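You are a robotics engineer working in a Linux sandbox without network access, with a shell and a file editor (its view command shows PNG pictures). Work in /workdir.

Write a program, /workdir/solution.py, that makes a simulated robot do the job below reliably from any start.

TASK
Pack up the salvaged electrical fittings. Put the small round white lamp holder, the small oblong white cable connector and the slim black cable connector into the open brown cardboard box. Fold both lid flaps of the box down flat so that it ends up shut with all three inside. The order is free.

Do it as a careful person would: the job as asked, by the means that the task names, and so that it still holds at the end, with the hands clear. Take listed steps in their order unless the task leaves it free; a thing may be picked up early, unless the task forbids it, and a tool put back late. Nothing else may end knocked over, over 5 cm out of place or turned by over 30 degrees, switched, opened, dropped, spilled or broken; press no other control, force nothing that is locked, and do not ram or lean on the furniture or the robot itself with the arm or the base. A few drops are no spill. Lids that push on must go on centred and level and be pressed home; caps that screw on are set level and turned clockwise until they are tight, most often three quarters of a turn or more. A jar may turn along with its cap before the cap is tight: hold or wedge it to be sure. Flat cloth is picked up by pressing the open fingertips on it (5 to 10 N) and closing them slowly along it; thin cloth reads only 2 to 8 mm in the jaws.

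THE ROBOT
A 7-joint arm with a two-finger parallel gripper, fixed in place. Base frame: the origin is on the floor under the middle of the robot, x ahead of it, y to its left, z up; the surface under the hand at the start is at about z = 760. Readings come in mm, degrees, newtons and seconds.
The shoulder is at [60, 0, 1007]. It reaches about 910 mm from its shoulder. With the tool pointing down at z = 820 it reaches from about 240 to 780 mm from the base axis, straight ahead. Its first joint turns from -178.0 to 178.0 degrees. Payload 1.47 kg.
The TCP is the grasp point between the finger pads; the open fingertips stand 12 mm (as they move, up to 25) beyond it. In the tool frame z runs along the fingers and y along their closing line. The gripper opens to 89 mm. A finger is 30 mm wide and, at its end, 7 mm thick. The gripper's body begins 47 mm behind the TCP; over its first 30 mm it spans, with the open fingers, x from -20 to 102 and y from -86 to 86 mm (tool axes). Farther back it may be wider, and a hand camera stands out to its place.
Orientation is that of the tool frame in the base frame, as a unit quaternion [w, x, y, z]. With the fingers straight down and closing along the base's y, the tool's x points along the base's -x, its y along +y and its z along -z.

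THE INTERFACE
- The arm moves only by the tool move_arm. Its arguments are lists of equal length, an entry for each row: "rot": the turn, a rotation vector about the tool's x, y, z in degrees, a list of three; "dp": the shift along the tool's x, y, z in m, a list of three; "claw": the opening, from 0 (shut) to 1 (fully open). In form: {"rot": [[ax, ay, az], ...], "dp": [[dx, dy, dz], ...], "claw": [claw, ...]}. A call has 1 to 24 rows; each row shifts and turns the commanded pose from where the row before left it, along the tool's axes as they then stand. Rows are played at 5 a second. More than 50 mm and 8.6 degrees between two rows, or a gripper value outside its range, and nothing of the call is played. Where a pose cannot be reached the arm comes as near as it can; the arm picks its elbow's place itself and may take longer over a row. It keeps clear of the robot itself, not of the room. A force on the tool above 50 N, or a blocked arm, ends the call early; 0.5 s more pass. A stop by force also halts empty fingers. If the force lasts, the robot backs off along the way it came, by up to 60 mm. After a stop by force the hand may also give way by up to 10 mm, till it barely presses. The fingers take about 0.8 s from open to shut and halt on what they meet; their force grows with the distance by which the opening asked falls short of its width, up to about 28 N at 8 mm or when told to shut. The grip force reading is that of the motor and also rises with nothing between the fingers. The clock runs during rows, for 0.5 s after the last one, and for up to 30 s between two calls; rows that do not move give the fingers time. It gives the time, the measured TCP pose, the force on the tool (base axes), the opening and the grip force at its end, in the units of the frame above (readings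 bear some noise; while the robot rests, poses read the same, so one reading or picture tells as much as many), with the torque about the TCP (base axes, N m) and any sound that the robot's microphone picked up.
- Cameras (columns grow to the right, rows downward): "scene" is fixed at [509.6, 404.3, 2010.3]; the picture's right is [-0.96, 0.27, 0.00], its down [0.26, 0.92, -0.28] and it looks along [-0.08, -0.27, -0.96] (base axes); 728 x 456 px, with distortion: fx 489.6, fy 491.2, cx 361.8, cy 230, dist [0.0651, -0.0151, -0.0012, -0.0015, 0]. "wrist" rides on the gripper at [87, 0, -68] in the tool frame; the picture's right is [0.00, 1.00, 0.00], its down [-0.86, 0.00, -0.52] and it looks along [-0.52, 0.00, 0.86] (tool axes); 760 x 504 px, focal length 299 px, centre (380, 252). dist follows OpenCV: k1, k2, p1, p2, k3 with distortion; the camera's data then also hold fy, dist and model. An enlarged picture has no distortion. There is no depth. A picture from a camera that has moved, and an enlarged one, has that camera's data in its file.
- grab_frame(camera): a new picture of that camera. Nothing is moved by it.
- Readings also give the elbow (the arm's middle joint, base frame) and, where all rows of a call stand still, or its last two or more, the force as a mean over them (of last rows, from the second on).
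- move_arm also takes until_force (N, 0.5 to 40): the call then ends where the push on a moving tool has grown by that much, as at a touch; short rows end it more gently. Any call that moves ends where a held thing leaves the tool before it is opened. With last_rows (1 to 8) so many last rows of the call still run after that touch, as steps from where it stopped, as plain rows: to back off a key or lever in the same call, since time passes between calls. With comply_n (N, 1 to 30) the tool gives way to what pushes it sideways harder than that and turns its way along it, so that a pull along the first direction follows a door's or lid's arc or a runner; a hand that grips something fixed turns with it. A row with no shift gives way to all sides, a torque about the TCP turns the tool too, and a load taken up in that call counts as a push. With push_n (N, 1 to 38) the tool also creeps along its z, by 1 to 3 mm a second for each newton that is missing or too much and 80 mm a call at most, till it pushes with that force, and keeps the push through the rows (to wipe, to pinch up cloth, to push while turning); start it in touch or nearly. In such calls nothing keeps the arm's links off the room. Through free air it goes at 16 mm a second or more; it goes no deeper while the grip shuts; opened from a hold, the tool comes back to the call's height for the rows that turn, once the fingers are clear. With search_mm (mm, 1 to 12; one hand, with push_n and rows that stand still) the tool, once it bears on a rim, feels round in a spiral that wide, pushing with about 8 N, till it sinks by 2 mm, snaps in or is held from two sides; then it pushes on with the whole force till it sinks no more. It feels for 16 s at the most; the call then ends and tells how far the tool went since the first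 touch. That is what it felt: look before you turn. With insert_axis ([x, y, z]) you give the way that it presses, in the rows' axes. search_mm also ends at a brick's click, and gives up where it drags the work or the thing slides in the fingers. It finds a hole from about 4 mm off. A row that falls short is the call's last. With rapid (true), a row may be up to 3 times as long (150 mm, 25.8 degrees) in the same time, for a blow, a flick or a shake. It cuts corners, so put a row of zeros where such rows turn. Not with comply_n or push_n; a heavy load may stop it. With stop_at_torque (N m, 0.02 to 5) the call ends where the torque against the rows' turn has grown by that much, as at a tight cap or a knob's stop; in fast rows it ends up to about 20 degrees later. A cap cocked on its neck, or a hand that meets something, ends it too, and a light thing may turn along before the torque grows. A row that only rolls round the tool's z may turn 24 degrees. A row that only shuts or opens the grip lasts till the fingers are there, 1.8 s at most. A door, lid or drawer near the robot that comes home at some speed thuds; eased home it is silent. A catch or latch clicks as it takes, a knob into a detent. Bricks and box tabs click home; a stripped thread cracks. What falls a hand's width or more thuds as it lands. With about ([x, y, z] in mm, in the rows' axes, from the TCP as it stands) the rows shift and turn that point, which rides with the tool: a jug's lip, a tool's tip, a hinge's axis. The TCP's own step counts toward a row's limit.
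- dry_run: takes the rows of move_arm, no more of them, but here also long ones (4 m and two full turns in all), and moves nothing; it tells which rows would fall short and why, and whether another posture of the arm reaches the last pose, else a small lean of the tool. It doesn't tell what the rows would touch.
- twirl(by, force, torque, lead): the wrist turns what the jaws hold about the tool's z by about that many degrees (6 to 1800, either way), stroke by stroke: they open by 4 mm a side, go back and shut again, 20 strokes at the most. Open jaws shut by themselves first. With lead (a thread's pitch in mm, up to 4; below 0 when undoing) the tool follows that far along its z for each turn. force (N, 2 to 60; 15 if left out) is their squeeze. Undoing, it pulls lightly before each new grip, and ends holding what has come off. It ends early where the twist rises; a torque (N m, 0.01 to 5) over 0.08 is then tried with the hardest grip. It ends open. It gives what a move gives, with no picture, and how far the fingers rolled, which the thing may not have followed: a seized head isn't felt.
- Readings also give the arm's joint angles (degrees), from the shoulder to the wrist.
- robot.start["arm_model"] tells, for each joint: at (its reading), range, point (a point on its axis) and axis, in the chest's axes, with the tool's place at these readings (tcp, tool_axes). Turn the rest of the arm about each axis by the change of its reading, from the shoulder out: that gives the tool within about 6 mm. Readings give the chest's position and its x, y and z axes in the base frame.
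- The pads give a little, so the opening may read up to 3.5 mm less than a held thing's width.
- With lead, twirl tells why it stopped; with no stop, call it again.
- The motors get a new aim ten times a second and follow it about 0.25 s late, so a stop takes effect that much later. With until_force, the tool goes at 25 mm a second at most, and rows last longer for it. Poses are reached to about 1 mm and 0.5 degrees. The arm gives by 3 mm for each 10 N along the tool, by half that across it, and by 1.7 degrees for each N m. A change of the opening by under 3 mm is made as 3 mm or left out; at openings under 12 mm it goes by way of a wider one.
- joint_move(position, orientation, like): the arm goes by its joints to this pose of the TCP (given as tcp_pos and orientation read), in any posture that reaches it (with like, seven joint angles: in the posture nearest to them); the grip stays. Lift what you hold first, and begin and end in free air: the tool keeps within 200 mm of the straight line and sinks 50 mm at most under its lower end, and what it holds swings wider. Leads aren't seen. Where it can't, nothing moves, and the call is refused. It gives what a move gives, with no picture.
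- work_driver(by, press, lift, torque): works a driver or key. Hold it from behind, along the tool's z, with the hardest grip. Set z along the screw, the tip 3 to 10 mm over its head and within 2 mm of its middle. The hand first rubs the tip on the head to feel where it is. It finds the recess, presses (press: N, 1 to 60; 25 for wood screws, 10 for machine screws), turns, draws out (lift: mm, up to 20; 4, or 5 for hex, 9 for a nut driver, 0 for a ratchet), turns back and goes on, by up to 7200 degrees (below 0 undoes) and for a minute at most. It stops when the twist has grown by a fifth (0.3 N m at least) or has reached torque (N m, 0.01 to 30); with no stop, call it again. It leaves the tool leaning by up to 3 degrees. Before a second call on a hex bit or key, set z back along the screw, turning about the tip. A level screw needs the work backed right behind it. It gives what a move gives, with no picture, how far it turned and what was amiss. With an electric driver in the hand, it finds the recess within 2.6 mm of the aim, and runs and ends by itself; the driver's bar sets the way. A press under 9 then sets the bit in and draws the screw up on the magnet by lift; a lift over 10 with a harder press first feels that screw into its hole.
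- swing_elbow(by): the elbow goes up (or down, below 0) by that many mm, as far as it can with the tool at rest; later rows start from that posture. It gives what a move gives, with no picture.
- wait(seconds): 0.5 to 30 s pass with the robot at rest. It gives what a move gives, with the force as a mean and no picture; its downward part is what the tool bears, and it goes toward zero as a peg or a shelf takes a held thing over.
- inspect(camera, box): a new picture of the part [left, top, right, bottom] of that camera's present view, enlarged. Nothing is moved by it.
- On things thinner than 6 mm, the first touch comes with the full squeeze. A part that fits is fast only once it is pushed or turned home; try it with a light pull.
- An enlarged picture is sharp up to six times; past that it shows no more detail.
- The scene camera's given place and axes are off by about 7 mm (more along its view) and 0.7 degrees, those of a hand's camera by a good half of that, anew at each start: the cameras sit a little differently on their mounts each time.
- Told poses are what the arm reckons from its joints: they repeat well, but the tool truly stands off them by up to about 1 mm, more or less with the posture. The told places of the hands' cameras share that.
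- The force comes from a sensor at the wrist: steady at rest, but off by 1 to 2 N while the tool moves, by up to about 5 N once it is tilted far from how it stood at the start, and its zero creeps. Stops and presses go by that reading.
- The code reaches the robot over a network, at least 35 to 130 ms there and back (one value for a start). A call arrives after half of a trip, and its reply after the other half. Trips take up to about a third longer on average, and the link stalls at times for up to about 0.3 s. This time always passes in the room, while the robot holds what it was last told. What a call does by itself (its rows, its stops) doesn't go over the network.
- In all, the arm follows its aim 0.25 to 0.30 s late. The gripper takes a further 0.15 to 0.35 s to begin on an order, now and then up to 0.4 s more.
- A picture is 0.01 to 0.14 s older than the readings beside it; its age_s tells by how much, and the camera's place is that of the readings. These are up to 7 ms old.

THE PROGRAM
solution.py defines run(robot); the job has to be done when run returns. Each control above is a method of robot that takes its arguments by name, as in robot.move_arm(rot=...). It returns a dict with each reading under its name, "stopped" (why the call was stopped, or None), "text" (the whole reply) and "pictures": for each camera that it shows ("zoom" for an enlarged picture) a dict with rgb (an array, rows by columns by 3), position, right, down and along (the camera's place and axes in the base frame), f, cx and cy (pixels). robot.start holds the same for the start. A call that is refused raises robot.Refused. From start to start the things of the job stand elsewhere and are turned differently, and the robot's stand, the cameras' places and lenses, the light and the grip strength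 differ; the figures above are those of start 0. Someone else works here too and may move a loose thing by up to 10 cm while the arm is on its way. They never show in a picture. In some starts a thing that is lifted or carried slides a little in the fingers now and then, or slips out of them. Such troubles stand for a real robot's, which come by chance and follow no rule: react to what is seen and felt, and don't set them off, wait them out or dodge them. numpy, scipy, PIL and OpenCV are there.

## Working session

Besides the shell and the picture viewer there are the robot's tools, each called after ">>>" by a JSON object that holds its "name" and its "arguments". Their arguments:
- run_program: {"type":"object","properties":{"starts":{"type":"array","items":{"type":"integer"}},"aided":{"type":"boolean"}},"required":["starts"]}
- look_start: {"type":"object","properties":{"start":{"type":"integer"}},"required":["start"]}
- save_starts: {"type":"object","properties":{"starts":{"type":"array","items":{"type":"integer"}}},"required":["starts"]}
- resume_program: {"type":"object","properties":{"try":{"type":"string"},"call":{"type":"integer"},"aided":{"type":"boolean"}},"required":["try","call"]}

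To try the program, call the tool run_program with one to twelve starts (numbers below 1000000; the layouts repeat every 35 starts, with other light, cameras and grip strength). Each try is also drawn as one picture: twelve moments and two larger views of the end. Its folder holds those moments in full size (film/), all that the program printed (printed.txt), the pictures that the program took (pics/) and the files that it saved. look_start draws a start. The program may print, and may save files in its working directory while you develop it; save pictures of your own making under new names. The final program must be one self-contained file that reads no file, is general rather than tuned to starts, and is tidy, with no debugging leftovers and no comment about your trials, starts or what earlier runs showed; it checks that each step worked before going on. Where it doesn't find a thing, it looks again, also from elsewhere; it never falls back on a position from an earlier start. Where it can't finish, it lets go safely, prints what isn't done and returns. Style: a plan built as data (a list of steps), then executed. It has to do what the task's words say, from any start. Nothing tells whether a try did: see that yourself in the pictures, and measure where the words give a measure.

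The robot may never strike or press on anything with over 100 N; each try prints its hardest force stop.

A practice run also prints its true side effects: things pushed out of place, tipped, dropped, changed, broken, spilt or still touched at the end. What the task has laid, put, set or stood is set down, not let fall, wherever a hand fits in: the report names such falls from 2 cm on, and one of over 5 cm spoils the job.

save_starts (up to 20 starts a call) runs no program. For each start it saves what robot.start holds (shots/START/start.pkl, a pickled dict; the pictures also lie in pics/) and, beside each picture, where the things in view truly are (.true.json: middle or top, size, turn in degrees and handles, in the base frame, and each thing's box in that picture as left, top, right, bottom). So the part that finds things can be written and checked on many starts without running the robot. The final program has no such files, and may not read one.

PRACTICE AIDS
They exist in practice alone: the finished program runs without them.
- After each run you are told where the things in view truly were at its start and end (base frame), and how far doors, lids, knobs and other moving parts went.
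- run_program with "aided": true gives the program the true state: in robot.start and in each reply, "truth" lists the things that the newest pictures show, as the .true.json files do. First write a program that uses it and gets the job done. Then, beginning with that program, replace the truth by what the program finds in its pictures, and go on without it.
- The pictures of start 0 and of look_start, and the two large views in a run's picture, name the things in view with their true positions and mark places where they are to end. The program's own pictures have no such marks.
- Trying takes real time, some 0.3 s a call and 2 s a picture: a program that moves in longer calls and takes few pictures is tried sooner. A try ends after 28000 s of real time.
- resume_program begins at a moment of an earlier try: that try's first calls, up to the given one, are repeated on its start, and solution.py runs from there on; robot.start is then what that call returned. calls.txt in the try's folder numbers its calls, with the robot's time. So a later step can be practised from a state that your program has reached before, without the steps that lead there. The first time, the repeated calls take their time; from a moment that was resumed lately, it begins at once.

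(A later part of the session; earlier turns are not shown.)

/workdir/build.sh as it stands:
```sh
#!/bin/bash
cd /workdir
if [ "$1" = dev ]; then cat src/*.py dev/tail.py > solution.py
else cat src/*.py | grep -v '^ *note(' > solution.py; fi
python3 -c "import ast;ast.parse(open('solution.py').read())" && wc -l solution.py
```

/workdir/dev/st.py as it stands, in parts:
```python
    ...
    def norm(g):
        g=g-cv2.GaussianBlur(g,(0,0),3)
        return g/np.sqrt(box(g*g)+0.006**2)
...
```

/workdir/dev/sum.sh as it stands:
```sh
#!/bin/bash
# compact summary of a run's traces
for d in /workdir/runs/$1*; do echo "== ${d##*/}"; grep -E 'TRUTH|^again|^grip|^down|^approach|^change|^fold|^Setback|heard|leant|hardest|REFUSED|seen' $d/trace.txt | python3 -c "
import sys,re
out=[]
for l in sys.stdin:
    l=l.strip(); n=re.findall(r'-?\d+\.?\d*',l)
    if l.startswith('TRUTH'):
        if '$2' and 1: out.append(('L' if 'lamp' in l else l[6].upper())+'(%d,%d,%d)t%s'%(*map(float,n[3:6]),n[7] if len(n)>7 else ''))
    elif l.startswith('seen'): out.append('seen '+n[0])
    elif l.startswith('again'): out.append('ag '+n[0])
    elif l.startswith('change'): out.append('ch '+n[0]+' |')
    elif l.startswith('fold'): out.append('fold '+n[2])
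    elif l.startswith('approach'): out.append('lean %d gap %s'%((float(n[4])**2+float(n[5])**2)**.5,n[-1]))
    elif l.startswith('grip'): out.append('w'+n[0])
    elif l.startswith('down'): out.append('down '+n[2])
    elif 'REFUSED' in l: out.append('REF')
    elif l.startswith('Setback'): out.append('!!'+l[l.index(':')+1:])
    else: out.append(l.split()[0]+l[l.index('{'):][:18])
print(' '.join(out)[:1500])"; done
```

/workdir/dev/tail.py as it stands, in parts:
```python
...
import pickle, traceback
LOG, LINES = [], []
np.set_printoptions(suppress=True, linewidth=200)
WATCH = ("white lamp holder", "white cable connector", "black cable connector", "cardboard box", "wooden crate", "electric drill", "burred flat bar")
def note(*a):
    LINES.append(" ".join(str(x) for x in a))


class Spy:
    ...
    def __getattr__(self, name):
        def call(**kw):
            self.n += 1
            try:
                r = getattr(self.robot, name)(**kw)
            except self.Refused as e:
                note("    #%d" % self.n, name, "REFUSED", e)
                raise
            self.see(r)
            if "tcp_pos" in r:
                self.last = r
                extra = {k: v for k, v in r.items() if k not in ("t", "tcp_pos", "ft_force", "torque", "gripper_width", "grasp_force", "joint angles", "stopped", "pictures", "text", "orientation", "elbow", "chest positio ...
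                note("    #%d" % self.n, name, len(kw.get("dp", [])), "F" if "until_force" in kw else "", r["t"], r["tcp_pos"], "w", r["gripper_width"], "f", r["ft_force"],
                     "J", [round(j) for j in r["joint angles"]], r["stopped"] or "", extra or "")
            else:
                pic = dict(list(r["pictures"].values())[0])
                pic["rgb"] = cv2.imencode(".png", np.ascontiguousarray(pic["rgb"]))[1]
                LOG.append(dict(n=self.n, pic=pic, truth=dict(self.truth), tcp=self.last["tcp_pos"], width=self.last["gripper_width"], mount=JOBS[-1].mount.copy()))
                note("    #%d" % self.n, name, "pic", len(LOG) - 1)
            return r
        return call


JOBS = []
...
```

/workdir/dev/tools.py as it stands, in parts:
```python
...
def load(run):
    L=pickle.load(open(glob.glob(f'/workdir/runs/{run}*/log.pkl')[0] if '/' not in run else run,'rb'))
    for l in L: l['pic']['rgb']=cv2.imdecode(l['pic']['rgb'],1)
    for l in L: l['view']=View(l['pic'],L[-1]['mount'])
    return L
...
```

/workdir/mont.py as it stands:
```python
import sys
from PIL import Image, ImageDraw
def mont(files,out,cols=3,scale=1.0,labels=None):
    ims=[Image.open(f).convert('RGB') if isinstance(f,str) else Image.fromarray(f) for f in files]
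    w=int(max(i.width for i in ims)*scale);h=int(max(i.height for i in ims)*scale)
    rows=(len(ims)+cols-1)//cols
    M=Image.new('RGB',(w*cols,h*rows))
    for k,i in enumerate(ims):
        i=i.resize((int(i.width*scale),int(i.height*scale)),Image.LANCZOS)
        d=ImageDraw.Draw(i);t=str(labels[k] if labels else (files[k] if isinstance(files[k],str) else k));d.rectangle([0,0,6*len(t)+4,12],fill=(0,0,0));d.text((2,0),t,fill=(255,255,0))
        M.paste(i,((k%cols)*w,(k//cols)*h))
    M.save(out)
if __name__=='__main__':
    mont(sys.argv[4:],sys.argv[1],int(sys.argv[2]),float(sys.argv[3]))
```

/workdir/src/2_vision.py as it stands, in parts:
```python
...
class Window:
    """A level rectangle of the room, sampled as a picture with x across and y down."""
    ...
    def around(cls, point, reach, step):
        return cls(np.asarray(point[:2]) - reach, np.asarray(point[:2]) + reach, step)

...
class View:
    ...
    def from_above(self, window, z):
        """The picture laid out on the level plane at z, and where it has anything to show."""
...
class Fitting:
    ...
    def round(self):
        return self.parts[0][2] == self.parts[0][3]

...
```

View /workdir/viz/m.png

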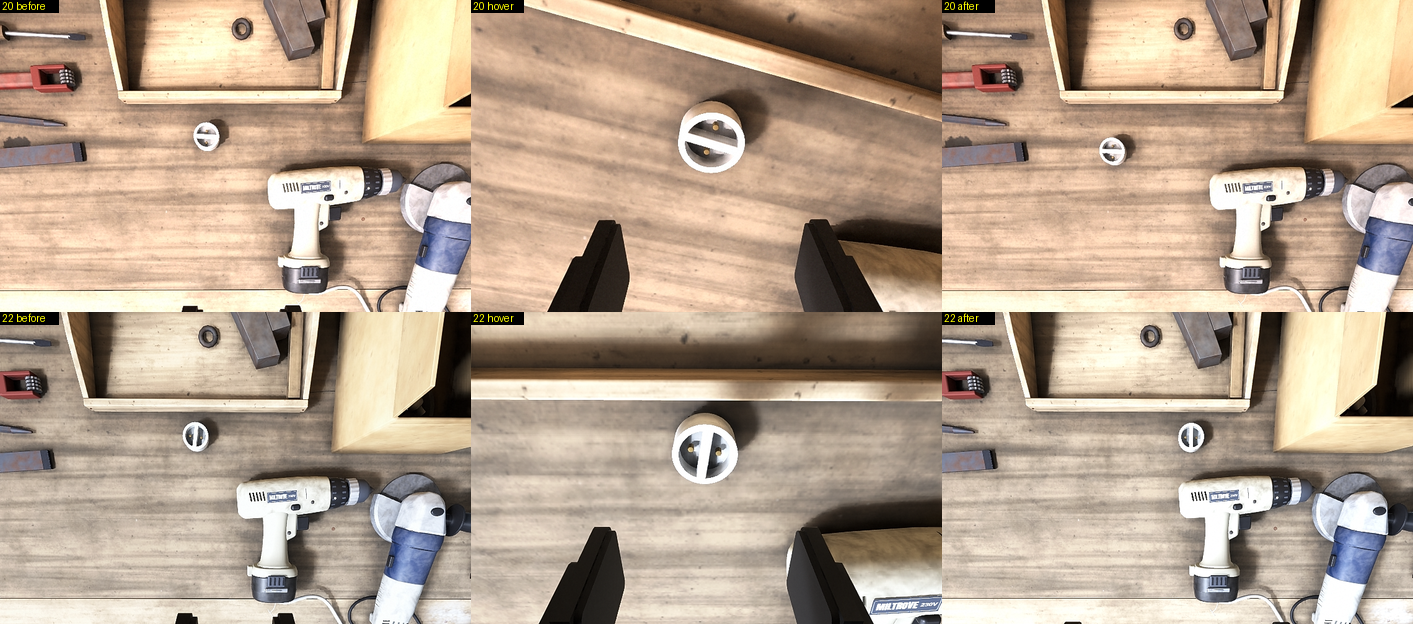

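>>> {"name": "run_program", "arguments": {"starts": [25,26,27,28,29,30,31,32,33,34]}}

```text
start 25: the program ran to its end; ended at 275 s after 132 calls; force stops 0; side effects: none; picture: runs/014_start25/film.png
truly, at the start (base frame, mm): white lamp holder middle [551.0, 157.0, 772.0], turned 70.0 degrees; cardboard box top [660.0, -130.0, 764.0], turned 0.0 degrees; white cable connector middle [369.0, 429.0, 769.0], turned 114.0 degrees; black cable connector middle [445.0, 310.0, 767.0], turned 30.0 degrees; back box flap middle [660.0, -26.0, 1025.0], turned to 100.0 degrees (shut 0.0, open 150.0); front box flap middle [660.0, -234.0, 1025.0], turned to 100.0 degrees (shut 0.0, open 150.0); drill direction switch middle [445.0, 32.0, 809.0], slid to 0.0 (shut 0.0, open 5.0); electric drill middle [392.0, 50.0, 797.0], turned -90.0 degrees; drill trigger middle [419.0, 16.0, 793.0], slid to -0.0 (shut 0.0, open 8.0); spindle lock button middle [439.0, -179.0, 844.0], slid to -0.0 (shut 0.0, open 3.0); angle grinder switch middle [358.0, -130.0, 817.0], slid to -0.0 (shut 0.0, open 9.0); drill torque collar middle [468.0, -37.0, 790.0], turned to 0.0 degrees (shut 0.0, open 120.0); drill chuck middle [471.0, -71.0, 790.0], turned to 0.0 degrees (shut 0.0, open 360.0)
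truly, at the end (base frame, mm): back box flap middle [660.0, -81.0, 981.0], turned to -0.0 degrees (shut 0.0, open 150.0); front box flap middle [660.0, -179.0, 981.0], turned to -0.0 degrees (shut 0.0, open 150.0); bench grinder switch middle [441.0, -326.0, 888.0], turned to 0.0 degrees (shut 0.0, open 60.0); cardboard box middle [660.0, -130.0, 869.0], turned 0.0 degrees
truly, parts that move: back box flap turns from 0 (shut) to 150 (open) degrees: 100 at the start, -0 to 100 on the way, -0 at the end; front box flap turns from 0 (shut) to 150 (open) degrees: 100 at the start, -0 to 100.1 on the way, -0 at the end; drill direction switch slides from 0 (shut) to 5 (open) mm: 0 at the start, 0 to 0 on the way, 0 at the end; drill trigger slides from 0 (shut) to 8 (open) mm: -0 at the start, -0 to -0 on the way, -0 at the end; spindle lock button slides from 0 (shut) to 3 (open) mm: -0 at the start, -0 to -0 on the way, -0 at the end; angle grinder switch slides from 0 (shut) to 9 (open) mm: -0 at the start, -0 to -0 on the way, -0 at the end; drill torque collar turns from 0 (shut) to 120 (open) degrees: 0 at the start, 0 to 0 on the way, 0 at the end; drill chuck turns from 0 (shut) to 360 (open) degrees: 0 at the start, 0 to 0 on the way, 0 at the end
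Done: the three fittings are in the box, and it is shut.

start 26: the program ran to its end; ended at 292 s after 132 calls; force stops 0; side effects: none; picture: runs/014_start26/film.png
truly, at the start (base frame, mm): white lamp holder middle [534.0, 118.0, 772.0], turned -156.0 degrees; white cable connector middle [366.0, 439.0, 769.0], turned 32.0 degrees; black cable connector middle [528.0, 270.0, 767.0], turned 32.0 degrees; back box flap middle [660.0, -76.0, 1025.0], turned to 100.0 degrees (shut 0.0, open 150.0); front box flap middle [660.0, -284.0, 1025.0], turned to 100.0 degrees (shut 0.0, open 150.0)
truly, at the end (base frame, mm): back box flap middle [660.0, -131.0, 981.0], turned to -0.0 degrees (shut 0.0, open 150.0); front box flap middle [660.0, -229.0, 981.0], turned to -0.0 degrees (shut 0.0, open 150.0); bench grinder switch middle [441.0, -376.0, 888.0], turned to 0.0 degrees (shut 0.0, open 60.0); cardboard box middle [660.0, -180.0, 869.0], turned 0.0 degrees
truly, parts that move: back box flap turns from 0 (shut) to 150 (open) degrees: 100 at the start, -0 to 100 on the way, -0 at the end; front box flap turns from 0 (shut) to 150 (open) degrees: 100 at the start, -0 to 100.1 on the way, -0 at the end; drill direction switch slides from 0 (shut) to 5 (open) mm: 0 at the start, 0 to 0 on the way, 0 at the end; drill trigger slides from 0 (shut) to 8 (open) mm: -0 at the start, -0 to -0 on the way, -0 at the end; drill torque collar turns from 0 (shut) to 120 (open) degrees: 0 at the start, 0 to 0 on the way, 0 at the end; bench grinder switch turns from 0 (shut) to 60 (open) degrees: 0 at the start, 0 to 0 on the way, 0 at the end; drill chuck turns from 0 (shut) to 360 (open) degrees: 0 at the start, 0 to 0 on the way, 0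 at the end; grinding disc turns from 0 (shut) to 360 (open) degrees: -0 at the start, -0 to -0 on the way, -0 at the end
Done: the three fittings are in the box, and it is shut.

start 27: the program ran to its end; ended at 286 s after 132 calls; force stops 0; side effects: none; picture: runs/014_start27/film.png
truly, at the start (base frame, mm): white lamp holder middle [529.0, 365.0, 772.0], turned 143.0 degrees; cardboard box top [660.0, -80.0, 764.0], turned 0.0 degrees; white cable connector middle [378.0, 352.0, 769.0], turned -63.0 degrees; black cable connector middle [414.0, 550.0, 767.0], turned -85.0 degrees; back box flap middle [660.0, 24.0, 1025.0], turned to 100.0 degrees (shut 0.0, open 150.0); front box flap middle [660.0, -184.0, 1025.0], turned to 100.0 degrees (shut 0.0, open 150.0)
truly, at the end (base frame, mm): back box flap middle [660.0, -31.0, 981.0], turned to -0.0 degrees (shut 0.0, open 150.0); front box flap middle [660.0, -129.0, 981.0], turned to -0.0 degrees (shut 0.0, open 150.0); bench grinder switch middle [441.0, -276.0, 888.0], turned to 0.0 degrees (shut 0.0, open 60.0); cardboard box middle [660.0, -80.0, 869.0], turned 0.0 degrees
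truly, parts that move: back box flap turns from 0 (shut) to 150 (open) degrees: 100 at the start, -0 to 100 on the way, -0 at the end; front box flap turns from 0 (shut) to 150 (open) degrees: 100 at the start, -0 to 100.1 on the way, -0 at the end; spindle lock button slides from 0 (shut) to 3 (open) mm: -0 at the start, -0 to -0 on the way, -0 at the end; bench grinder switch turns from 0 (shut) to 60 (open) degrees: 0 at the start, 0 to 0 on the way, 0 at the end; angle grinder switch slides from 0 (shut) to 9 (open) mm: -0 at the start, -0 to -0 on the way, -0 at the end; drill direction switch slides from 0 (shut) to 5 (open) mm: 0 at the start, 0 to 0 on the way, 0 at the end; drill trigger slides from 0 (shut) to 8 (open) mm: -0 at the start, -0 to -0 on the way, -0 at the end; drill torque collar turns from 0 (shut) to 120 (open) degrees: 0 at the start, 0 to 0 on the way, 0 at the end
Done: the three fittings are in the box, and it is shut.

start 28: the program ran to its end; ended at 276 s after 132 calls; force stops 0; side effects: none; picture: runs/014_start28/film.png
truly, at the start (base frame, mm): white lamp holder middle [547.0, 122.0, 772.0], turned 24.0 degrees; white cable connector middle [324.0, 344.0, 769.0], turned -132.0 degrees; black cable connector middle [450.0, 501.0, 767.0], turned 79.0 degrees; back box flap middle [660.0, 24.0, 1025.0], turned to 100.0 degrees (shut 0.0, open 150.0); front box flap middle [660.0, -184.0, 1025.0], turned to 100.0 degrees (shut 0.0, open 150.0); spindle lock button middle [439.0, -129.0, 844.0], slid to -0.0 (shut 0.0, open 3.0); bench grinder switch middle [441.0, -276.0, 888.0], turned to 0.0 degrees (shut 0.0, open 60.0); angle grinder switch middle [358.0, -80.0, 817.0], slid to -0.0 (shut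 0.0, open 9.0); angle grinder middle [346.0, -167.0, 806.0], turned -90.0 degrees
truly, at the end (base frame, mm): back box flap middle [660.0, -31.0, 981.0], turned to -0.0 degrees (shut 0.0, open 150.0); front box flap middle [660.0, -129.0, 981.0], turned to -0.0 degrees (shut 0.0, open 150.0); bench grinder switch middle [441.0, -276.0, 888.0], turned to 0.0 degrees (shut 0.0, open 60.0); cardboard box middle [660.0, -80.0, 869.0], turned 0.0 degrees
truly, parts that move: back box flap turns from 0 (shut) to 150 (open) degrees: 100 at the start, -0 to 100 on the way, -0 at the end; front box flap turns from 0 (shut) to 150 (open) degrees: 100 at the start, -0 to 100.1 on the way, -0 at the end; spindle lock button slides from 0 (shut) to 3 (open) mm: -0 at the start, -0 to -0 on the way, -0 at the end; bench grinder switch turns from 0 (shut) to 60 (open) degrees: 0 at the start, 0 to 0 on the way, 0 at the end; angle grinder switch slides from 0 (shut) to 9 (open) mm: -0 at the start, -0 to -0 on the way, -0 at the end; drill direction switch slides from 0 (shut) to 5 (open) mm: 0 at the start, 0 to 0 on the way, 0 at the end; drill trigger slides from 0 (shut) to 8 (open) mm: -0 at the start, -0 to -0 on the way, -0 at the end; drill torque collar turns from 0 (shut) to 120 (open) degrees: 0 at the start, 0 to 0 on the way, 0 at the end
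Done: the three fittings are in the box, and it is shut.

start 29: the program ran to its end; ended at 290 s after 132 calls; force stops 0; side effects: none; picture: runs/014_start29/film.png
truly, at the start (base frame, mm): white lamp holder middle [526.0, 177.0, 772.0], turned -90.0 degrees; white cable connector middle [441.0, 310.0, 769.0], turned -54.0 degrees; black cable connector middle [553.0, 303.0, 767.0], turned 109.0 degrees; back box flap middle [660.0, -76.0, 1025.0], turned to 100.0 degrees (shut 0.0, open 150.0); front box flap middle [660.0, -284.0, 1025.0], turned to 100.0 degrees (shut 0.0, open 150.0); bench grinder switch middle [441.0, -376.0, 888.0], turned to 0.0 degrees (shut 0.0, open 60.0); spindle lock button middle [439.0, -229.0, 844.0], slid to -0.0 (shut 0.0, open 3.0); angle grinder switch middle [358.0, -180.0, 817.0], slid to -0.0 (shut 0.0, open 9.0)
truly, at the end (base frame, mm): back box flap middle [660.0, -131.0, 981.0], turned to -0.0 degrees (shut 0.0, open 150.0); front box flap middle [660.0, -229.0, 981.0], turned to -0.0 degrees (shut 0.0, open 150.0); bench grinder switch middle [441.0, -376.0, 888.0], turned to 0.0 degrees (shut 0.0, open 60.0); cardboard box middle [660.0, -180.0, 869.0], turned 0.0 degrees
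truly, parts that move: back box flap turns from 0 (shut) to 150 (open) degrees: 100 at the start, -0 to 100 on the way, -0 at the end; front box flap turns from 0 (shut) to 150 (open) degrees: 100 at the start, -0 to 100.1 on the way, -0 at the end; bench grinder switch turns from 0 (shut) to 60 (open) degrees: 0 at the start, 0 to 0 on the way, 0 at the end; spindle lock button slides from 0 (shut) to 3 (open) mm: -0 at the start, -0 to -0 on the way, -0 at the end; angle grinder switch slides from 0 (shut) to 9 (open) mm: -0 at the start, -0 to -0 on the way, -0 at the end; drill direction switch slides from 0 (shut) to 5 (open) mm: 0 at the start, 0 to 0 on the way, 0 at the end; drill trigger slides from 0 (shut) to 8 (open) mm: -0 at the start, -0 to -0 on the way, -0 at the end; drill torque collar turns from 0 (shut) to 120 (open) degrees: 0 at the start, 0 to 0 on the way, 0 at the end
Done: the three fittings are in the box, and it is shut.

start 30: the program ran to its end; ended at 281 s after 132 calls; force stops 0; side effects: none; picture: runs/014_start30/film.png
truly, at the start (base frame, mm): white lamp holder middle [504.0, 259.0, 772.0], turned 137.0 degrees; white cable connector middle [363.0, 169.0, 769.0], turned 3.0 degrees; black cable connector middle [430.0, 248.0, 767.0], turned -3.0 degrees; back box flap middle [660.0, -76.0, 1025.0], turned to 100.0 degrees (shut 0.0, open 150.0); front box flap middle [660.0, -284.0, 1025.0], turned to 100.0 degrees (shut 0.0, open 150.0); drill direction switch middle [445.0, -18.0, 809.0], slid to 0.0 (shut 0.0, open 5.0); electric drill middle [392.0, 0.0, 797.0], turned -90.0 degrees; drill trigger middle [419.0, -34.0, 793.0], slid to -0.0 (shut 0.0, open 8.0)
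truly, at the end (base frame, mm): back box flap middle [660.0, -131.0, 981.0], turned to -0.0 degrees (shut 0.0, open 150.0); front box flap middle [660.0, -229.0, 981.0], turned to -0.0 degrees (shut 0.0, open 150.0); bench grinder switch middle [441.0, -376.0, 888.0], turned to 0.0 degrees (shut 0.0, open 60.0)
truly, parts that move: back box flap turns from 0 (shut) to 150 (open) degrees: 100 at the start, -0 to 100 on the way, -0 at the end; front box flap turns from 0 (shut) to 150 (open) degrees: 100 at the start, -0 to 100.1 on the way, -0 at the end; drill direction switch slides from 0 (shut) to 5 (open) mm: 0 at the start, 0 to 0 on the way, 0 at the end; drill trigger slides from 0 (shut) to 8 (open) mm: -0 at the start, -0 to -0 on the way, -0 at the end; drill torque collar turns from 0 (shut) to 120 (open) degrees: 0 at the start, 0 to 0 on the way, 0 at the end; bench grinder switch turns from 0 (shut) to 60 (open) degrees: 0 at the start, 0 to 0 on the way, 0 at the end; angle grinder switch slides from 0 (shut) to 9 (open) mm: -0 at the start, -0 to -0 on the way, -0 at the end; drill chuck turns from 0 (shut) to 360 (open) degrees: 0 at the start, 0 to 0 on the way, 0 at the end
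Done: the three fittings are in the box, and it is shut.

start 31: the program ran to its end; ended at 285 s after 132 calls; force stops 0; side effects: none; picture: runs/014_start31/film.png
truly, at the start (base frame, mm): white lamp holder middle [546.0, 55.0, 772.0], turned -123.0 degrees; cardboard box top [660.0, -130.0, 764.0], turned 0.0 degrees; white cable connector middle [411.0, 330.0, 769.0], turned 179.0 degrees; black cable connector middle [445.0, 188.0, 767.0], turned -62.0 degrees; back box flap middle [660.0, -26.0, 1025.0], turned to 100.0 degrees (shut 0.0, open 150.0); front box flap middle [660.0, -234.0, 1025.0], turned to 100.0 degrees (shut 0.0, open 150.0)
truly, at the end (base frame, mm): white lamp holder middle [712.0, -149.0, 782.0], turned 42.0 degrees; white cable connector middle [618.0, -146.0, 779.0], turned 135.0 degrees; black cable connector middle [659.0, -153.0, 777.0], turned -135.0 degrees; back box flap middle [660.0, -81.0, 981.0], turned to -0.0 degrees (shut 0.0, open 150.0); front box flap middle [660.0, -179.0, 981.0], turned to -0.0 degrees (shut 0.0, open 150.0); bench grinder switch middle [441.0, -326.0, 888.0], turned to 0.0 degrees (shut 0.0, open 60.0); cardboard box middle [660.0, -130.0, 869.0], turned 0.0 degrees
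truly, parts that move: back box flap turns from 0 (shut) to 150 (open) degrees: 100 at the start, -0 to 100 on the way, -0 at the end; front box flap turns from 0 (shut) to 150 (open) degrees: 100 at the start, -0 to 100.1 on the way, -0 at the end; spindle lock button slides from 0 (shut) to 3 (open) mm: -0 at the start, -0 to -0 on the way, -0 at the end; drill direction switch slides from 0 (shut) to 5 (open) mm: 0 at the start, 0 to 0 on the way, 0 at the end; drill trigger slides from 0 (shut) to 8 (open) mm: -0 at the start, -0 to -0 on the way, -0 at the end; angle grinder switch slides from 0 (shut) to 9 (open) mm: -0 at the start, -0 to -0 on the way, -0 at the end; drill torque collar turns from 0 (shut) to 120 (open) degrees: 0 at the start, 0 to 0 on the way, 0 at the end; drill chuck turns from 0 (shut) to 360 (open) degrees: 0 at the start, 0 to 0 on the way, 0 at the end
Done: the three fittings are in the box, and it is shut.

start 32: the program ran to its end; ended at 287 s after 132 calls; force stops 0; side effects: none; picture: runs/014_start32/film.png
truly, at the start (base frame, mm): white lamp holder middle [543.0, 187.0, 772.0], turned -67.0 degrees; white cable connector middle [387.0, 203.0, 769.0], turned 63.0 degrees; black cable connector middle [468.0, 387.0, 767.0], turned -165.0 degrees; back box flap middle [660.0, -26.0, 1025.0], turned to 100.0 degrees (shut 0.0, open 150.0); front box flap middle [660.0, -234.0, 1025.0], turned to 100.0 degrees (shut 0.0, open 150.0); spindle lock button middle [439.0, -179.0, 844.0], slid to -0.0 (shut 0.0, open 3.0); bench grinder switch middle [441.0, -326.0, 888.0], turned to 0.0 degrees (shut 0.0, open 60.0); angle grinder switch middle [358.0, -130.0, 817.0], slid to -0.0 (shut 0.0,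 open 9.0)
truly, at the end (base frame, mm): back box flap middle [660.0, -81.0, 981.0], turned to -0.0 degrees (shut 0.0, open 150.0); front box flap middle [660.0, -179.0, 981.0], turned to -0.0 degrees (shut 0.0, open 150.0); bench grinder switch middle [441.0, -326.0, 888.0], turned to 0.0 degrees (shut 0.0, open 60.0); cardboard box middle [660.0, -130.0, 869.0], turned 0.0 degrees
truly, parts that move: back box flap turns from 0 (shut) to 150 (open) degrees: 100 at the start, -0 to 100 on the way, -0 at the end; front box flap turns from 0 (shut) to 150 (open) degrees: 100 at the start, -0 to 100.1 on the way, -0 at the end; spindle lock button slides from 0 (shut) to 3 (open) mm: -0 at the start, -0 to -0 on the way, -0 at the end; bench grinder switch turns from 0 (shut) to 60 (open) degrees: 0 at the start, 0 to 0 on the way, 0 at the end; angle grinder switch slides from 0 (shut) to 9 (open) mm: -0 at the start, -0 to -0 on the way, -0 at the end; drill direction switch slides from 0 (shut) to 5 (open) mm: 0 at the start, 0 to 0 on the way, 0 at the end; drill trigger slides from 0 (shut) to 8 (open) mm: -0 at the start, -0 to -0 on the way, -0 at the end; drill torque collar turns from 0 (shut) to 120 (open) degrees: 0 at the start, 0 to 0 on the way, 0 at the end
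Done: the three fittings are in the box, and it is shut.

start 33: the program ran to its end; ended at 274 s after 132 calls; force stops 0; side effects: none; picture: runs/014_start33/film.png
truly, at the start (base frame, mm): white lamp holder middle [497.0, 183.0, 772.0], turned 13.0 degrees; cardboard box top [660.0, -180.0, 764.0], turned 0.0 degrees; white cable connector middle [437.0, 271.0, 769.0], turned -123.0 degrees; black cable connector middle [541.0, 286.0, 767.0], turned -91.0 degrees; back box flap middle [660.0, -76.0, 1025.0], turned to 100.0 degrees (shut 0.0, open 150.0); front box flap middle [660.0, -284.0, 1025.0], turned to 100.0 degrees (shut 0.0, open 150.0)
truly, at the end (base frame, mm): back box flap middle [660.0, -131.0, 981.0], turned to -0.0 degrees (shut 0.0, open 150.0); front box flap middle [660.0, -229.0, 981.0], turned to -0.0 degrees (shut 0.0, open 150.0); bench grinder switch middle [441.0, -376.0, 888.0], turned to 0.0 degrees (shut 0.0, open 60.0); cardboard box middle [660.0, -180.0, 869.0], turned 0.0 degrees
truly, parts that move: back box flap turns from 0 (shut) to 150 (open) degrees: 100 at the start, -0 to 100 on the way, -0 at the end; front box flap turns from 0 (shut) to 150 (open) degrees: 100 at the start, -0 to 100.1 on the way, -0 at the end; drill direction switch slides from 0 (shut) to 5 (open) mm: 0 at the start, 0 to 0 on the way, 0 at the end; drill trigger slides from 0 (shut) to 8 (open) mm: -0 at the start, -0 to -0 on the way, -0 at the end; drill torque collar turns from 0 (shut) to 120 (open) degrees: 0 at the start, 0 to 0 on the way, 0 at the end; bench grinder switch turns from 0 (shut) to 60 (open) degrees: 0 at the start, 0 to 0 on the way, 0 at the end; spindle lock button slides from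 0 (shut) to 3 (open) mm: -0 at the start, -0 to -0 on the way, -0 at the end; drill chuck turns from 0 (shut) to 360 (open) degrees: 0 at the start, 0 to 0 on the way, 0 at the end
Done: the three fittings are in the box, and it is shut.

start 34: the program ran to its end; ended at 296 s after 132 calls; force stops 0; side effects: none; picture: runs/014_start34/film.png
truly, at the start (base frame, mm): white lamp holder middle [529.0, 371.0, 772.0], turned -134.0 degrees; cardboard box top [660.0, -80.0, 764.0], turned 0.0 degrees; white cable connector middle [335.0, 454.0, 769.0], turned -106.0 degrees; black cable connector middle [465.0, 516.0, 767.0], turned 50.0 degrees; back box flap middle [660.0, 24.0, 1025.0], turned to 100.0 degrees (shut 0.0, open 150.0); front box flap middle [660.0, -184.0, 1025.0], turned to 100.0 degrees (shut 0.0, open 150.0); spindle lock button middle [439.0, -129.0, 844.0], slid to -0.0 (shut 0.0, open 3.0); drill direction switch middle [445.0, 82.0, 809.0], slid to 0.0 (shut 0.0, open 5.0); angle grinder switch middle [358.0, -80.0, 817.0], slid to -0.0 (shut 0.0, open 9.0); drill trigger middle [419.0, 66.0, 793.0], slid to -0.0 (shut 0.0, open 8.0); drill torque collar middle [468.0, 13.0, 790.0], turned to 0.0 degrees (shut 0.0, open 120.0); drill chuck middle [471.0, -21.0, 790.0], turned to 0.0 degrees (shut 0.0, open 360.0); electric drill middle [392.0, 100.0, 797.0], turned -90.0 degrees; angle grinder middle [346.0, -167.0, 806.0], turned -90.0 degrees; bench grinder switch middle [441.0, -276.0, 888.0], turned to 0.0 degrees (shut 0.0, open 60.0); cardboard box middle [660.0, -80.0, 869.0], turned 0.0 degrees
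truly, at the end (base frame, mm): back box flap middle [660.0, -31.0, 981.0], turned to -0.0 degrees (shut 0.0, open 150.0); front box flap middle [660.0, -129.0, 981.0], turned to -0.0 degrees (shut 0.0, open 150.0); bench grinder switch middle [441.0, -276.0, 888.0], turned to 0.0 degrees (shut 0.0, open 60.0); cardboard box middle [660.0, -80.0, 869.0], turned 0.0 degrees
truly, parts that move: back box flap turns from 0 (shut) to 150 (open) degrees: 100 at the start, -0 to 100 on the way, -0 at the end; front box flap turns from 0 (shut) to 150 (open) degrees: 100 at the start, -0 to 100.1 on the way, -0 at the end; spindle lock button slides from 0 (shut) to 3 (open) mm: -0 at the start, -0 to -0 on the way, -0 at the end; drill direction switch slides from 0 (shut) to 5 (open) mm: 0 at the start, 0 to 0 on the way, 0 at the end; angle grinder switch slides from 0 (shut) to 9 (open) mm: -0 at the start, -0 to -0 on the way, -0 at the end; drill trigger slides from 0 (shut) to 8 (open) mm: -0 at the start, -0 to -0 on the way, -0 at the end; drill torque collar turns from 0 (shut) to 120 (open) degrees: 0 at the start, 0 to 0 on the way, 0 at the end; drill chuck turns from 0 (shut) to 360 (open) degrees: 0 at the start, 0 to 0 on the way, 0 at the end
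Done: the three fittings are in the box, and it is shut.
```

```bash
cd /workdir; dev/sum.sh 014
```

```text
== 014_start25
seen 0.85 lean 0 gap 12.0 ag 0.83 w22.0 lean 0 gap 12.0 down 13.2 ch 0.47 | seen 0.77 lean 0 gap 12.0 ag 0.81 w18.0 lean 0 gap 12.0 down 17.1 ch 0.36 | seen 0.89 lean 0 gap 12.0 ag 0.84 w40.8 lean 0 gap 12.0 REF down 11.2 ch 0.63 | #118{'heard': 'thud',  fold 5.5 fold 5.7
== 014_start26
seen 0.85 lean 0 gap 12.0 ag 0.92 w22.0 lean 0 gap 12.0 down 11.6 ch 0.47 | seen 0.63 lean 0 gap 12.0 ag 0.79 w18.0 lean 0 gap 12.0 down 15.3 ch 0.35 | seen 0.93 lean 0 gap 12.0 ag 0.88 w40.7 lean 0 gap 12.0 REF down 12.8 ch 0.56 | #118{'heard': 'thud',  fold 5.5 #127{'heard': 'thud',  fold 5.5
== 014_start27
seen 0.8 lean 0 gap 12.0 ag 0.81 w22.0 lean 0 gap 12.0 down 14.2 ch 0.43 | seen 0.81 lean 0 gap 12.0 ag 0.85 w18.0 lean 0 gap 12.0 down 15. ch 0.47 | seen 0.93 lean 0 gap 10.8 ag 0.8 w40.5 lean 0 gap 12.0 REF down 12. ch 0.61 | fold 6. fold 5.9
== 014_start28
seen 0.87 lean 0 gap 12.0 ag 0.96 w22.0 lean 0 gap 12.0 down 22.8 ch 0.5 | seen 0.83 lean 0 gap 12.0 ag 0.87 w18.0 lean 0 gap 12.0 down 14.3 ch 0.31 | seen 0.91 lean 0 gap 12.0 ag 0.77 w40.3 lean 0 gap 12.0 REF down 19.2 ch 0.64 | #118{'heard': 'thud',  fold 6.6 #127{'heard': 'thud',  fold 6.8
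== 014_start29
seen 0.85 lean 0 gap 12.0 ag 0.85 w22.0 lean 0 gap 12.0 down 12.8 ch 0.46 | seen 0.85 lean 0 gap 7.4 ag 0.88 w18.0 lean 0 gap 12.0 down 11.5 ch 0.37 | seen 0.94 lean 0 gap 12.0 ag 0.88 w40.5 lean 0 gap 12.0 REF down 12.2 ch 0.71 | fold 5.8 #127{'heard': 'thud',  fold 5.5
== 014_start30
seen 0.86 lean 0 gap 12.0 ag 0.9 w22.0 lean 0 gap 12.0 down 14.2 ch 0.45 | seen 0.79 lean 0 gap 12.0 ag 0.75 w18.0 lean 0 gap 12.0 down 13.1 ch 0.32 | seen 0.93 lean 0 gap 12.0 ag 0.69 w40.7 lean 0 gap 12.0 REF down 16.8 ch 0.48 | #118{'heard': 'thud',  fold 4.4 #127{'heard': 'thud',  fold 4.4
== 014_start31
seen 0.78 lean 0 gap 12.0 ag 0.82 w22.1 lean 0 gap 12.0 down 12.5 ch 0.48 | seen 0.8 lean 0 gap 12.0 ag 0.81 w17.9 lean 0 gap 12.0 down 12.7 ch 0.35 | seen 0.94 lean 0 gap 11.6 ag 0.92 w40.7 lean 0 gap 12.0 REF down 12.1 ch 0.59 | #118{'heard': 'thud',  fold 5.6 #127{'heard': 'thud',  fold 5.6
== 014_start32
seen 0.81 lean 0 gap 12.0 ag 0.71 w22.0 lean 0 gap 12.0 down 12. ch 0.41 | seen 0.78 lean 0 gap 12.0 ag 0.79 w18.0 lean 0 gap 12.0 down 11.9 ch 0.38 | seen 0.91 lean 0 gap 12.0 ag 0.83 w40.3 lean 0 gap 12.0 REF down 12.4 ch 0.56 | #118{'heard': 'thud',  fold 5.9 fold 5.9
== 014_start33
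seen 0.9 lean 0 gap 12.0 ag 0.81 w22.0 lean 0 gap 12.0 down 11.2 ch 0.5 | seen 0.86 lean 0 gap 10.2 ag 0.86 w18.1 lean 0 gap 12.0 down 12.4 ch 0.35 | seen 0.94 lean 0 gap 12.0 ag 0.85 w40.7 lean 0 gap 12.0 REF down 11.6 ch 0.66 | #118{'heard': 'thud',  fold 5.5 #127{'heard': 'thud',  fold 5.3
== 014_start34
seen 0.87 lean 0 gap 12.0 ag 0.86 w21.8 lean 0 gap 12.0 down 16.5 ch 0.44 | seen 0.7 lean 0 gap 12.0 ag 0.79 w18.1 lean 0 gap 12.0 down 16.3 ch 0.34 | seen 0.92 lean 0 gap 12.0 ag 0.81 w40.7 lean 0 gap 12.0 REF down 12.7 ch 0.71 | fold 6.4 fold 6.2
```

View /workdir/runs/014_start31/film.png

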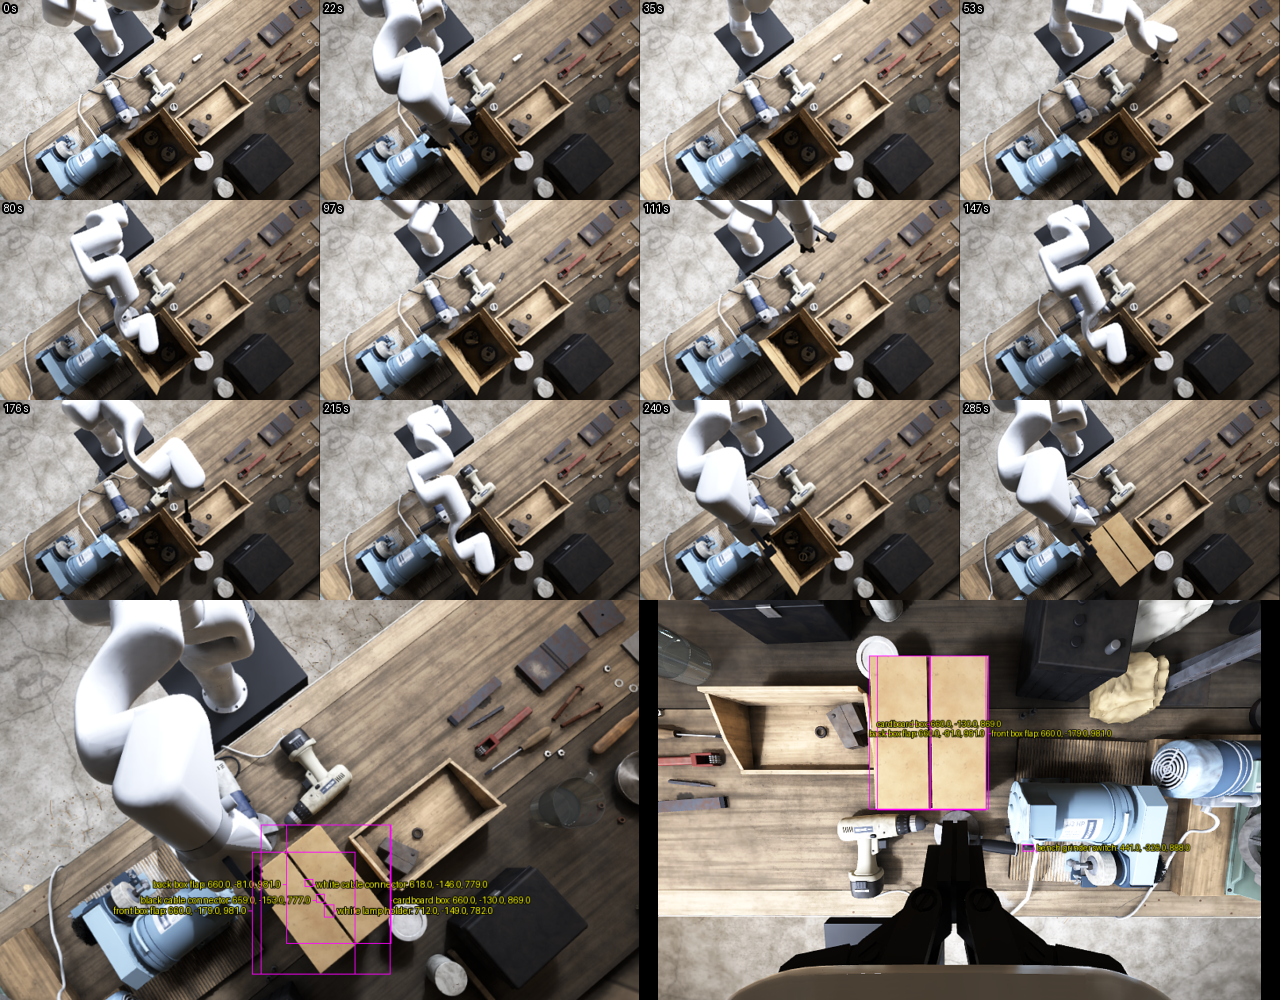

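```bash
cd /workdir; python3 -c "
exec(open('dev/tools.py').read())
ims=[];names=[]
for run,idx in (('013_start19',(6,17,28,39)),('014_start28',(6,17,28,39)),('014_start31',(6,17,28,39))):
    L=load(run)
    line=[l for l in open('runs/'+run+'/trace.txt') if l.startswith('box')][0]
    c=np.array(line[line.index('[')+1:line.index(']')].split(),float)[:2]
    for i in idx:
        rgb=L[i]['view'].from_above(Window.around(c,140,0.8),775)[0]
        ims.append(np.uint8(255*(rgb/255.)**0.55));names.append(run[4:]+':%d'%i)
mont(ims,'viz/m.png',4,1.0,names)
"; grep -B3 '^down' runs/013_start19/trace.txt runs/014_start28/trace.txt -h | cut -c1-170
```

```text
    #40 joint_move 0  65.7 [615.4, -98.5, 1145.4] w 22.1 f [0.1, -0.1, -0.3] J [-10, 24, 0, 56, 0, 100, -55]  
    #41 move_arm 10 F 79.0 [616.0, -98.7, 831.3] w 22.1 f [0.0, -0.3, -0.7] J [-10, 27, 0, 104, 0, 49, -55]  
    #42 move_arm 22 F 83.2 [616.8, -98.7, 800.5] w 22.1 f [0.1, 0.0, 0.2] J [-10, 30, 0, 105, 0, 45, -55] stopped in row 18: the force on the tool changed by as much as w
down True [ 0.7 -0.5 14.5 -0.1  0.1 -0.3] 22.1 [0.1, 0.0, 0.2] [249.1, -32.8, 1235.0]
--
    #70 joint_move 0  131.1 [663.7, -98.3, 1145.1] w 18.0 f [0.1, -0.3, -0.5] J [-9, 28, 0, 51, 0, 94, -54]  
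    #71 move_arm 10 F 144.5 [665.4, -98.2, 832.1] w 18.0 f [0.2, 0.1, -0.7] J [-10, 36, 0, 90, 0, 54, -54]  
    #72 move_arm 22 F 147.7 [664.1, -97.6, 810.9] w 18.0 f [-0.2, 0.4, 0.3] J [-9, 37, 0, 91, 0, 52, -54] stopped in row 13: the force on the tool changed by as much as w
down True [-0.2  0.5 24.9 -0.2  0.   0. ] 18.0 [-0.2, 0.4, 0.3] [276.1, -35.9, 1209.0]
--
    #102 joint_move 0  198.7 [712.4, -98.0, 1144.7] w 40.3 f [0.3, -0.2, -0.7] J [-10, 32, 2, 48, -1, 85, -143]  
    #103 move_arm 10 F 212.2 [713.1, -97.1, 830.6] w 40.3 f [-0.1, -0.1, -0.5] J [-9, 46, 1, 73, -1, 61, -143]  
    #104 move_arm 22 F 216.3 [712.8, -97.7, 801.5] w 40.3 f [0.1, -0.4, -0.2] J [-10, 48, 2, 74, -1, 58, -143] stopped in row 18: the force on the tool changed by as much
down True [ 0.5  0.4 16.7 -0.   0.   0.1] 40.3 [0.1, -0.4, -0.2] [308.9, -40.9, 1164.0]
--
    #40 joint_move 0  66.9 [617.4, -97.7, 1144.7] w 22.0 f [0.2, -0.2, -0.6] J [-10, 24, -1, 55, 0, 101, -55]  
    #41 move_arm 10 F 80.2 [617.5, -99.3, 832.4] w 22.0 f [0.2, -0.1, -0.4] J [-10, 27, 0, 104, 0, 49, -55]  
    #42 move_arm 22 F 83.6 [617.6, -98.3, 808.8] w 22.0 f [-0.2, 0.1, 0.2] J [-10, 29, 0, 104, 0, 46, -55] stopped in row 14: the force on the tool changed by as much as 
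down True [ 0.5 -0.2 22.8  0.1  0.   0. ] 22.0 [-0.2, 0.1, 0.2] [246.9, -33.1, 1237.2]
--
    #70 joint_move 0  132.8 [665.0, -98.5, 1145.6] w 18.0 f [0.2, -0.2, 0.1] J [-9, 28, 0, 51, 0, 94, -54]  
    #71 move_arm 10 F 146.1 [664.1, -99.0, 831.6] w 18.0 f [0.0, 0.1, -0.5] J [-10, 36, 0, 90, 0, 54, -54]  
    #72 move_arm 22 F 150.3 [666.0, -97.8, 800.3] w 18.0 f [-0.3, -0.1, 0.1] J [-9, 38, 0, 91, -1, 51, -54] stopped in row 18: the force on the tool changed by as much as
down True [ 1.   0.5 14.3 -0.2 -0.1 -0.4] 18.0 [-0.3, -0.1, 0.1] [280.9, -36.0, 1203.2]
--
    #102 joint_move 0  196.4 [713.0, -98.4, 1144.8] w 40.3 f [0.3, -0.4, -0.4] J [-10, 32, 3, 49, -2, 85, -143]  
    #103 move_arm 10 F 209.8 [712.8, -98.9, 830.3] w 40.3 f [-0.1, 0.3, -0.3] J [-9, 46, 0, 73, 0, 62, -143]  
    #104 move_arm 22 F 213.7 [713.5, -98.9, 804.0] w 40.3 f [0.1, 0.1, 0.4] J [-9, 48, 1, 74, -1, 59, -143] stopped in row 16: the force on the tool changed by as much as
down True [ 0.3 -0.7 19.2 -0.  -0.1 -0.1] 40.3 [0.1, 0.1, 0.4] [309.7, -39.9, 1164.0]
```

View /workdir/viz/m.png

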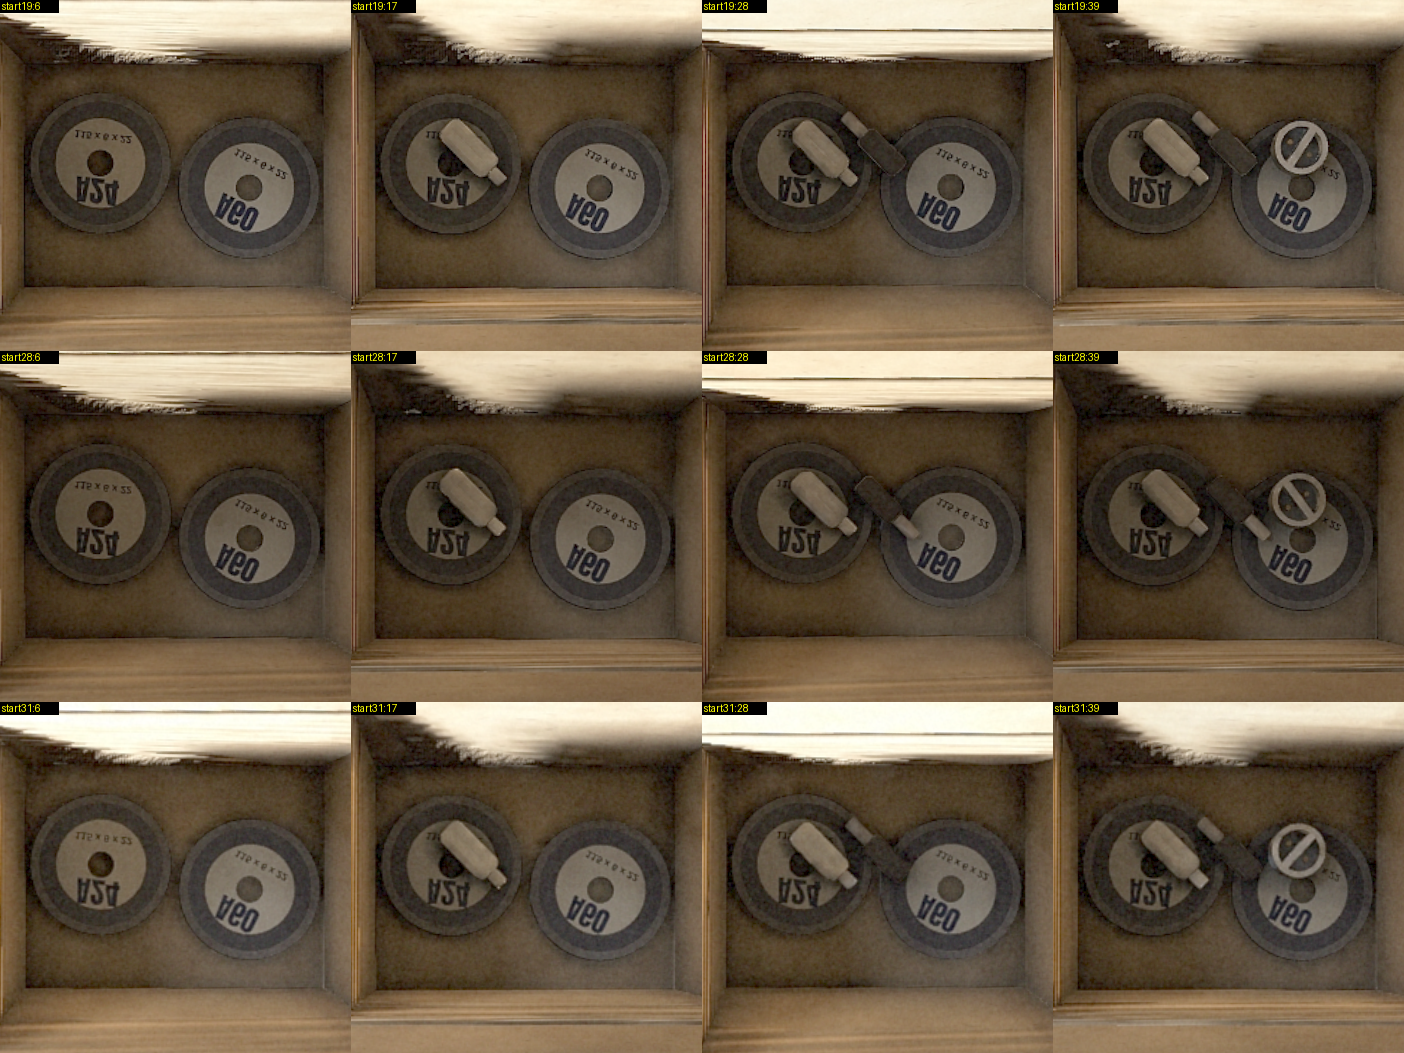

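```bash
cd /workdir
python3 - <<'E'
s=open('dev/tail.py').read()
s=s.replace('''            return r
        return call
''','''            if PEEK and "tcp_pos" in r and JOBS[-1].arm.claw == 0 and r["gripper_width"] > 3:
                p = self.robot.grab_frame(camera="wrist")
                self.n += 1
                cv2.imwrite("peek%03d.jpg" % self.n, p["pictures"]["wrist"]["rgb"][:, :, ::-1])
                for t in p.get("truth") or []:
                    if t["name"] in WATCH[:3] and np.linalg.norm(np.subtract(t["centre"], r["tcp_pos"])) < 60:
                        w, x, y, z = r["orientation"]
                        note("      HELD", self.n, t["name"], np.round(Rotation.from_quat([x, y, z, w]).inv().apply(np.subtract(t["centre"], r["tcp_pos"])), 1), t.get("yaw"), t.get("tilt"))
            return r
        return call
''').replace("LOG, LINES = [], []","LOG, LINES = [], []\nPEEK = True")
open('dev/tail.py','w').write(s)
E
./build.sh dev
```

```text
1048 solution.py
```

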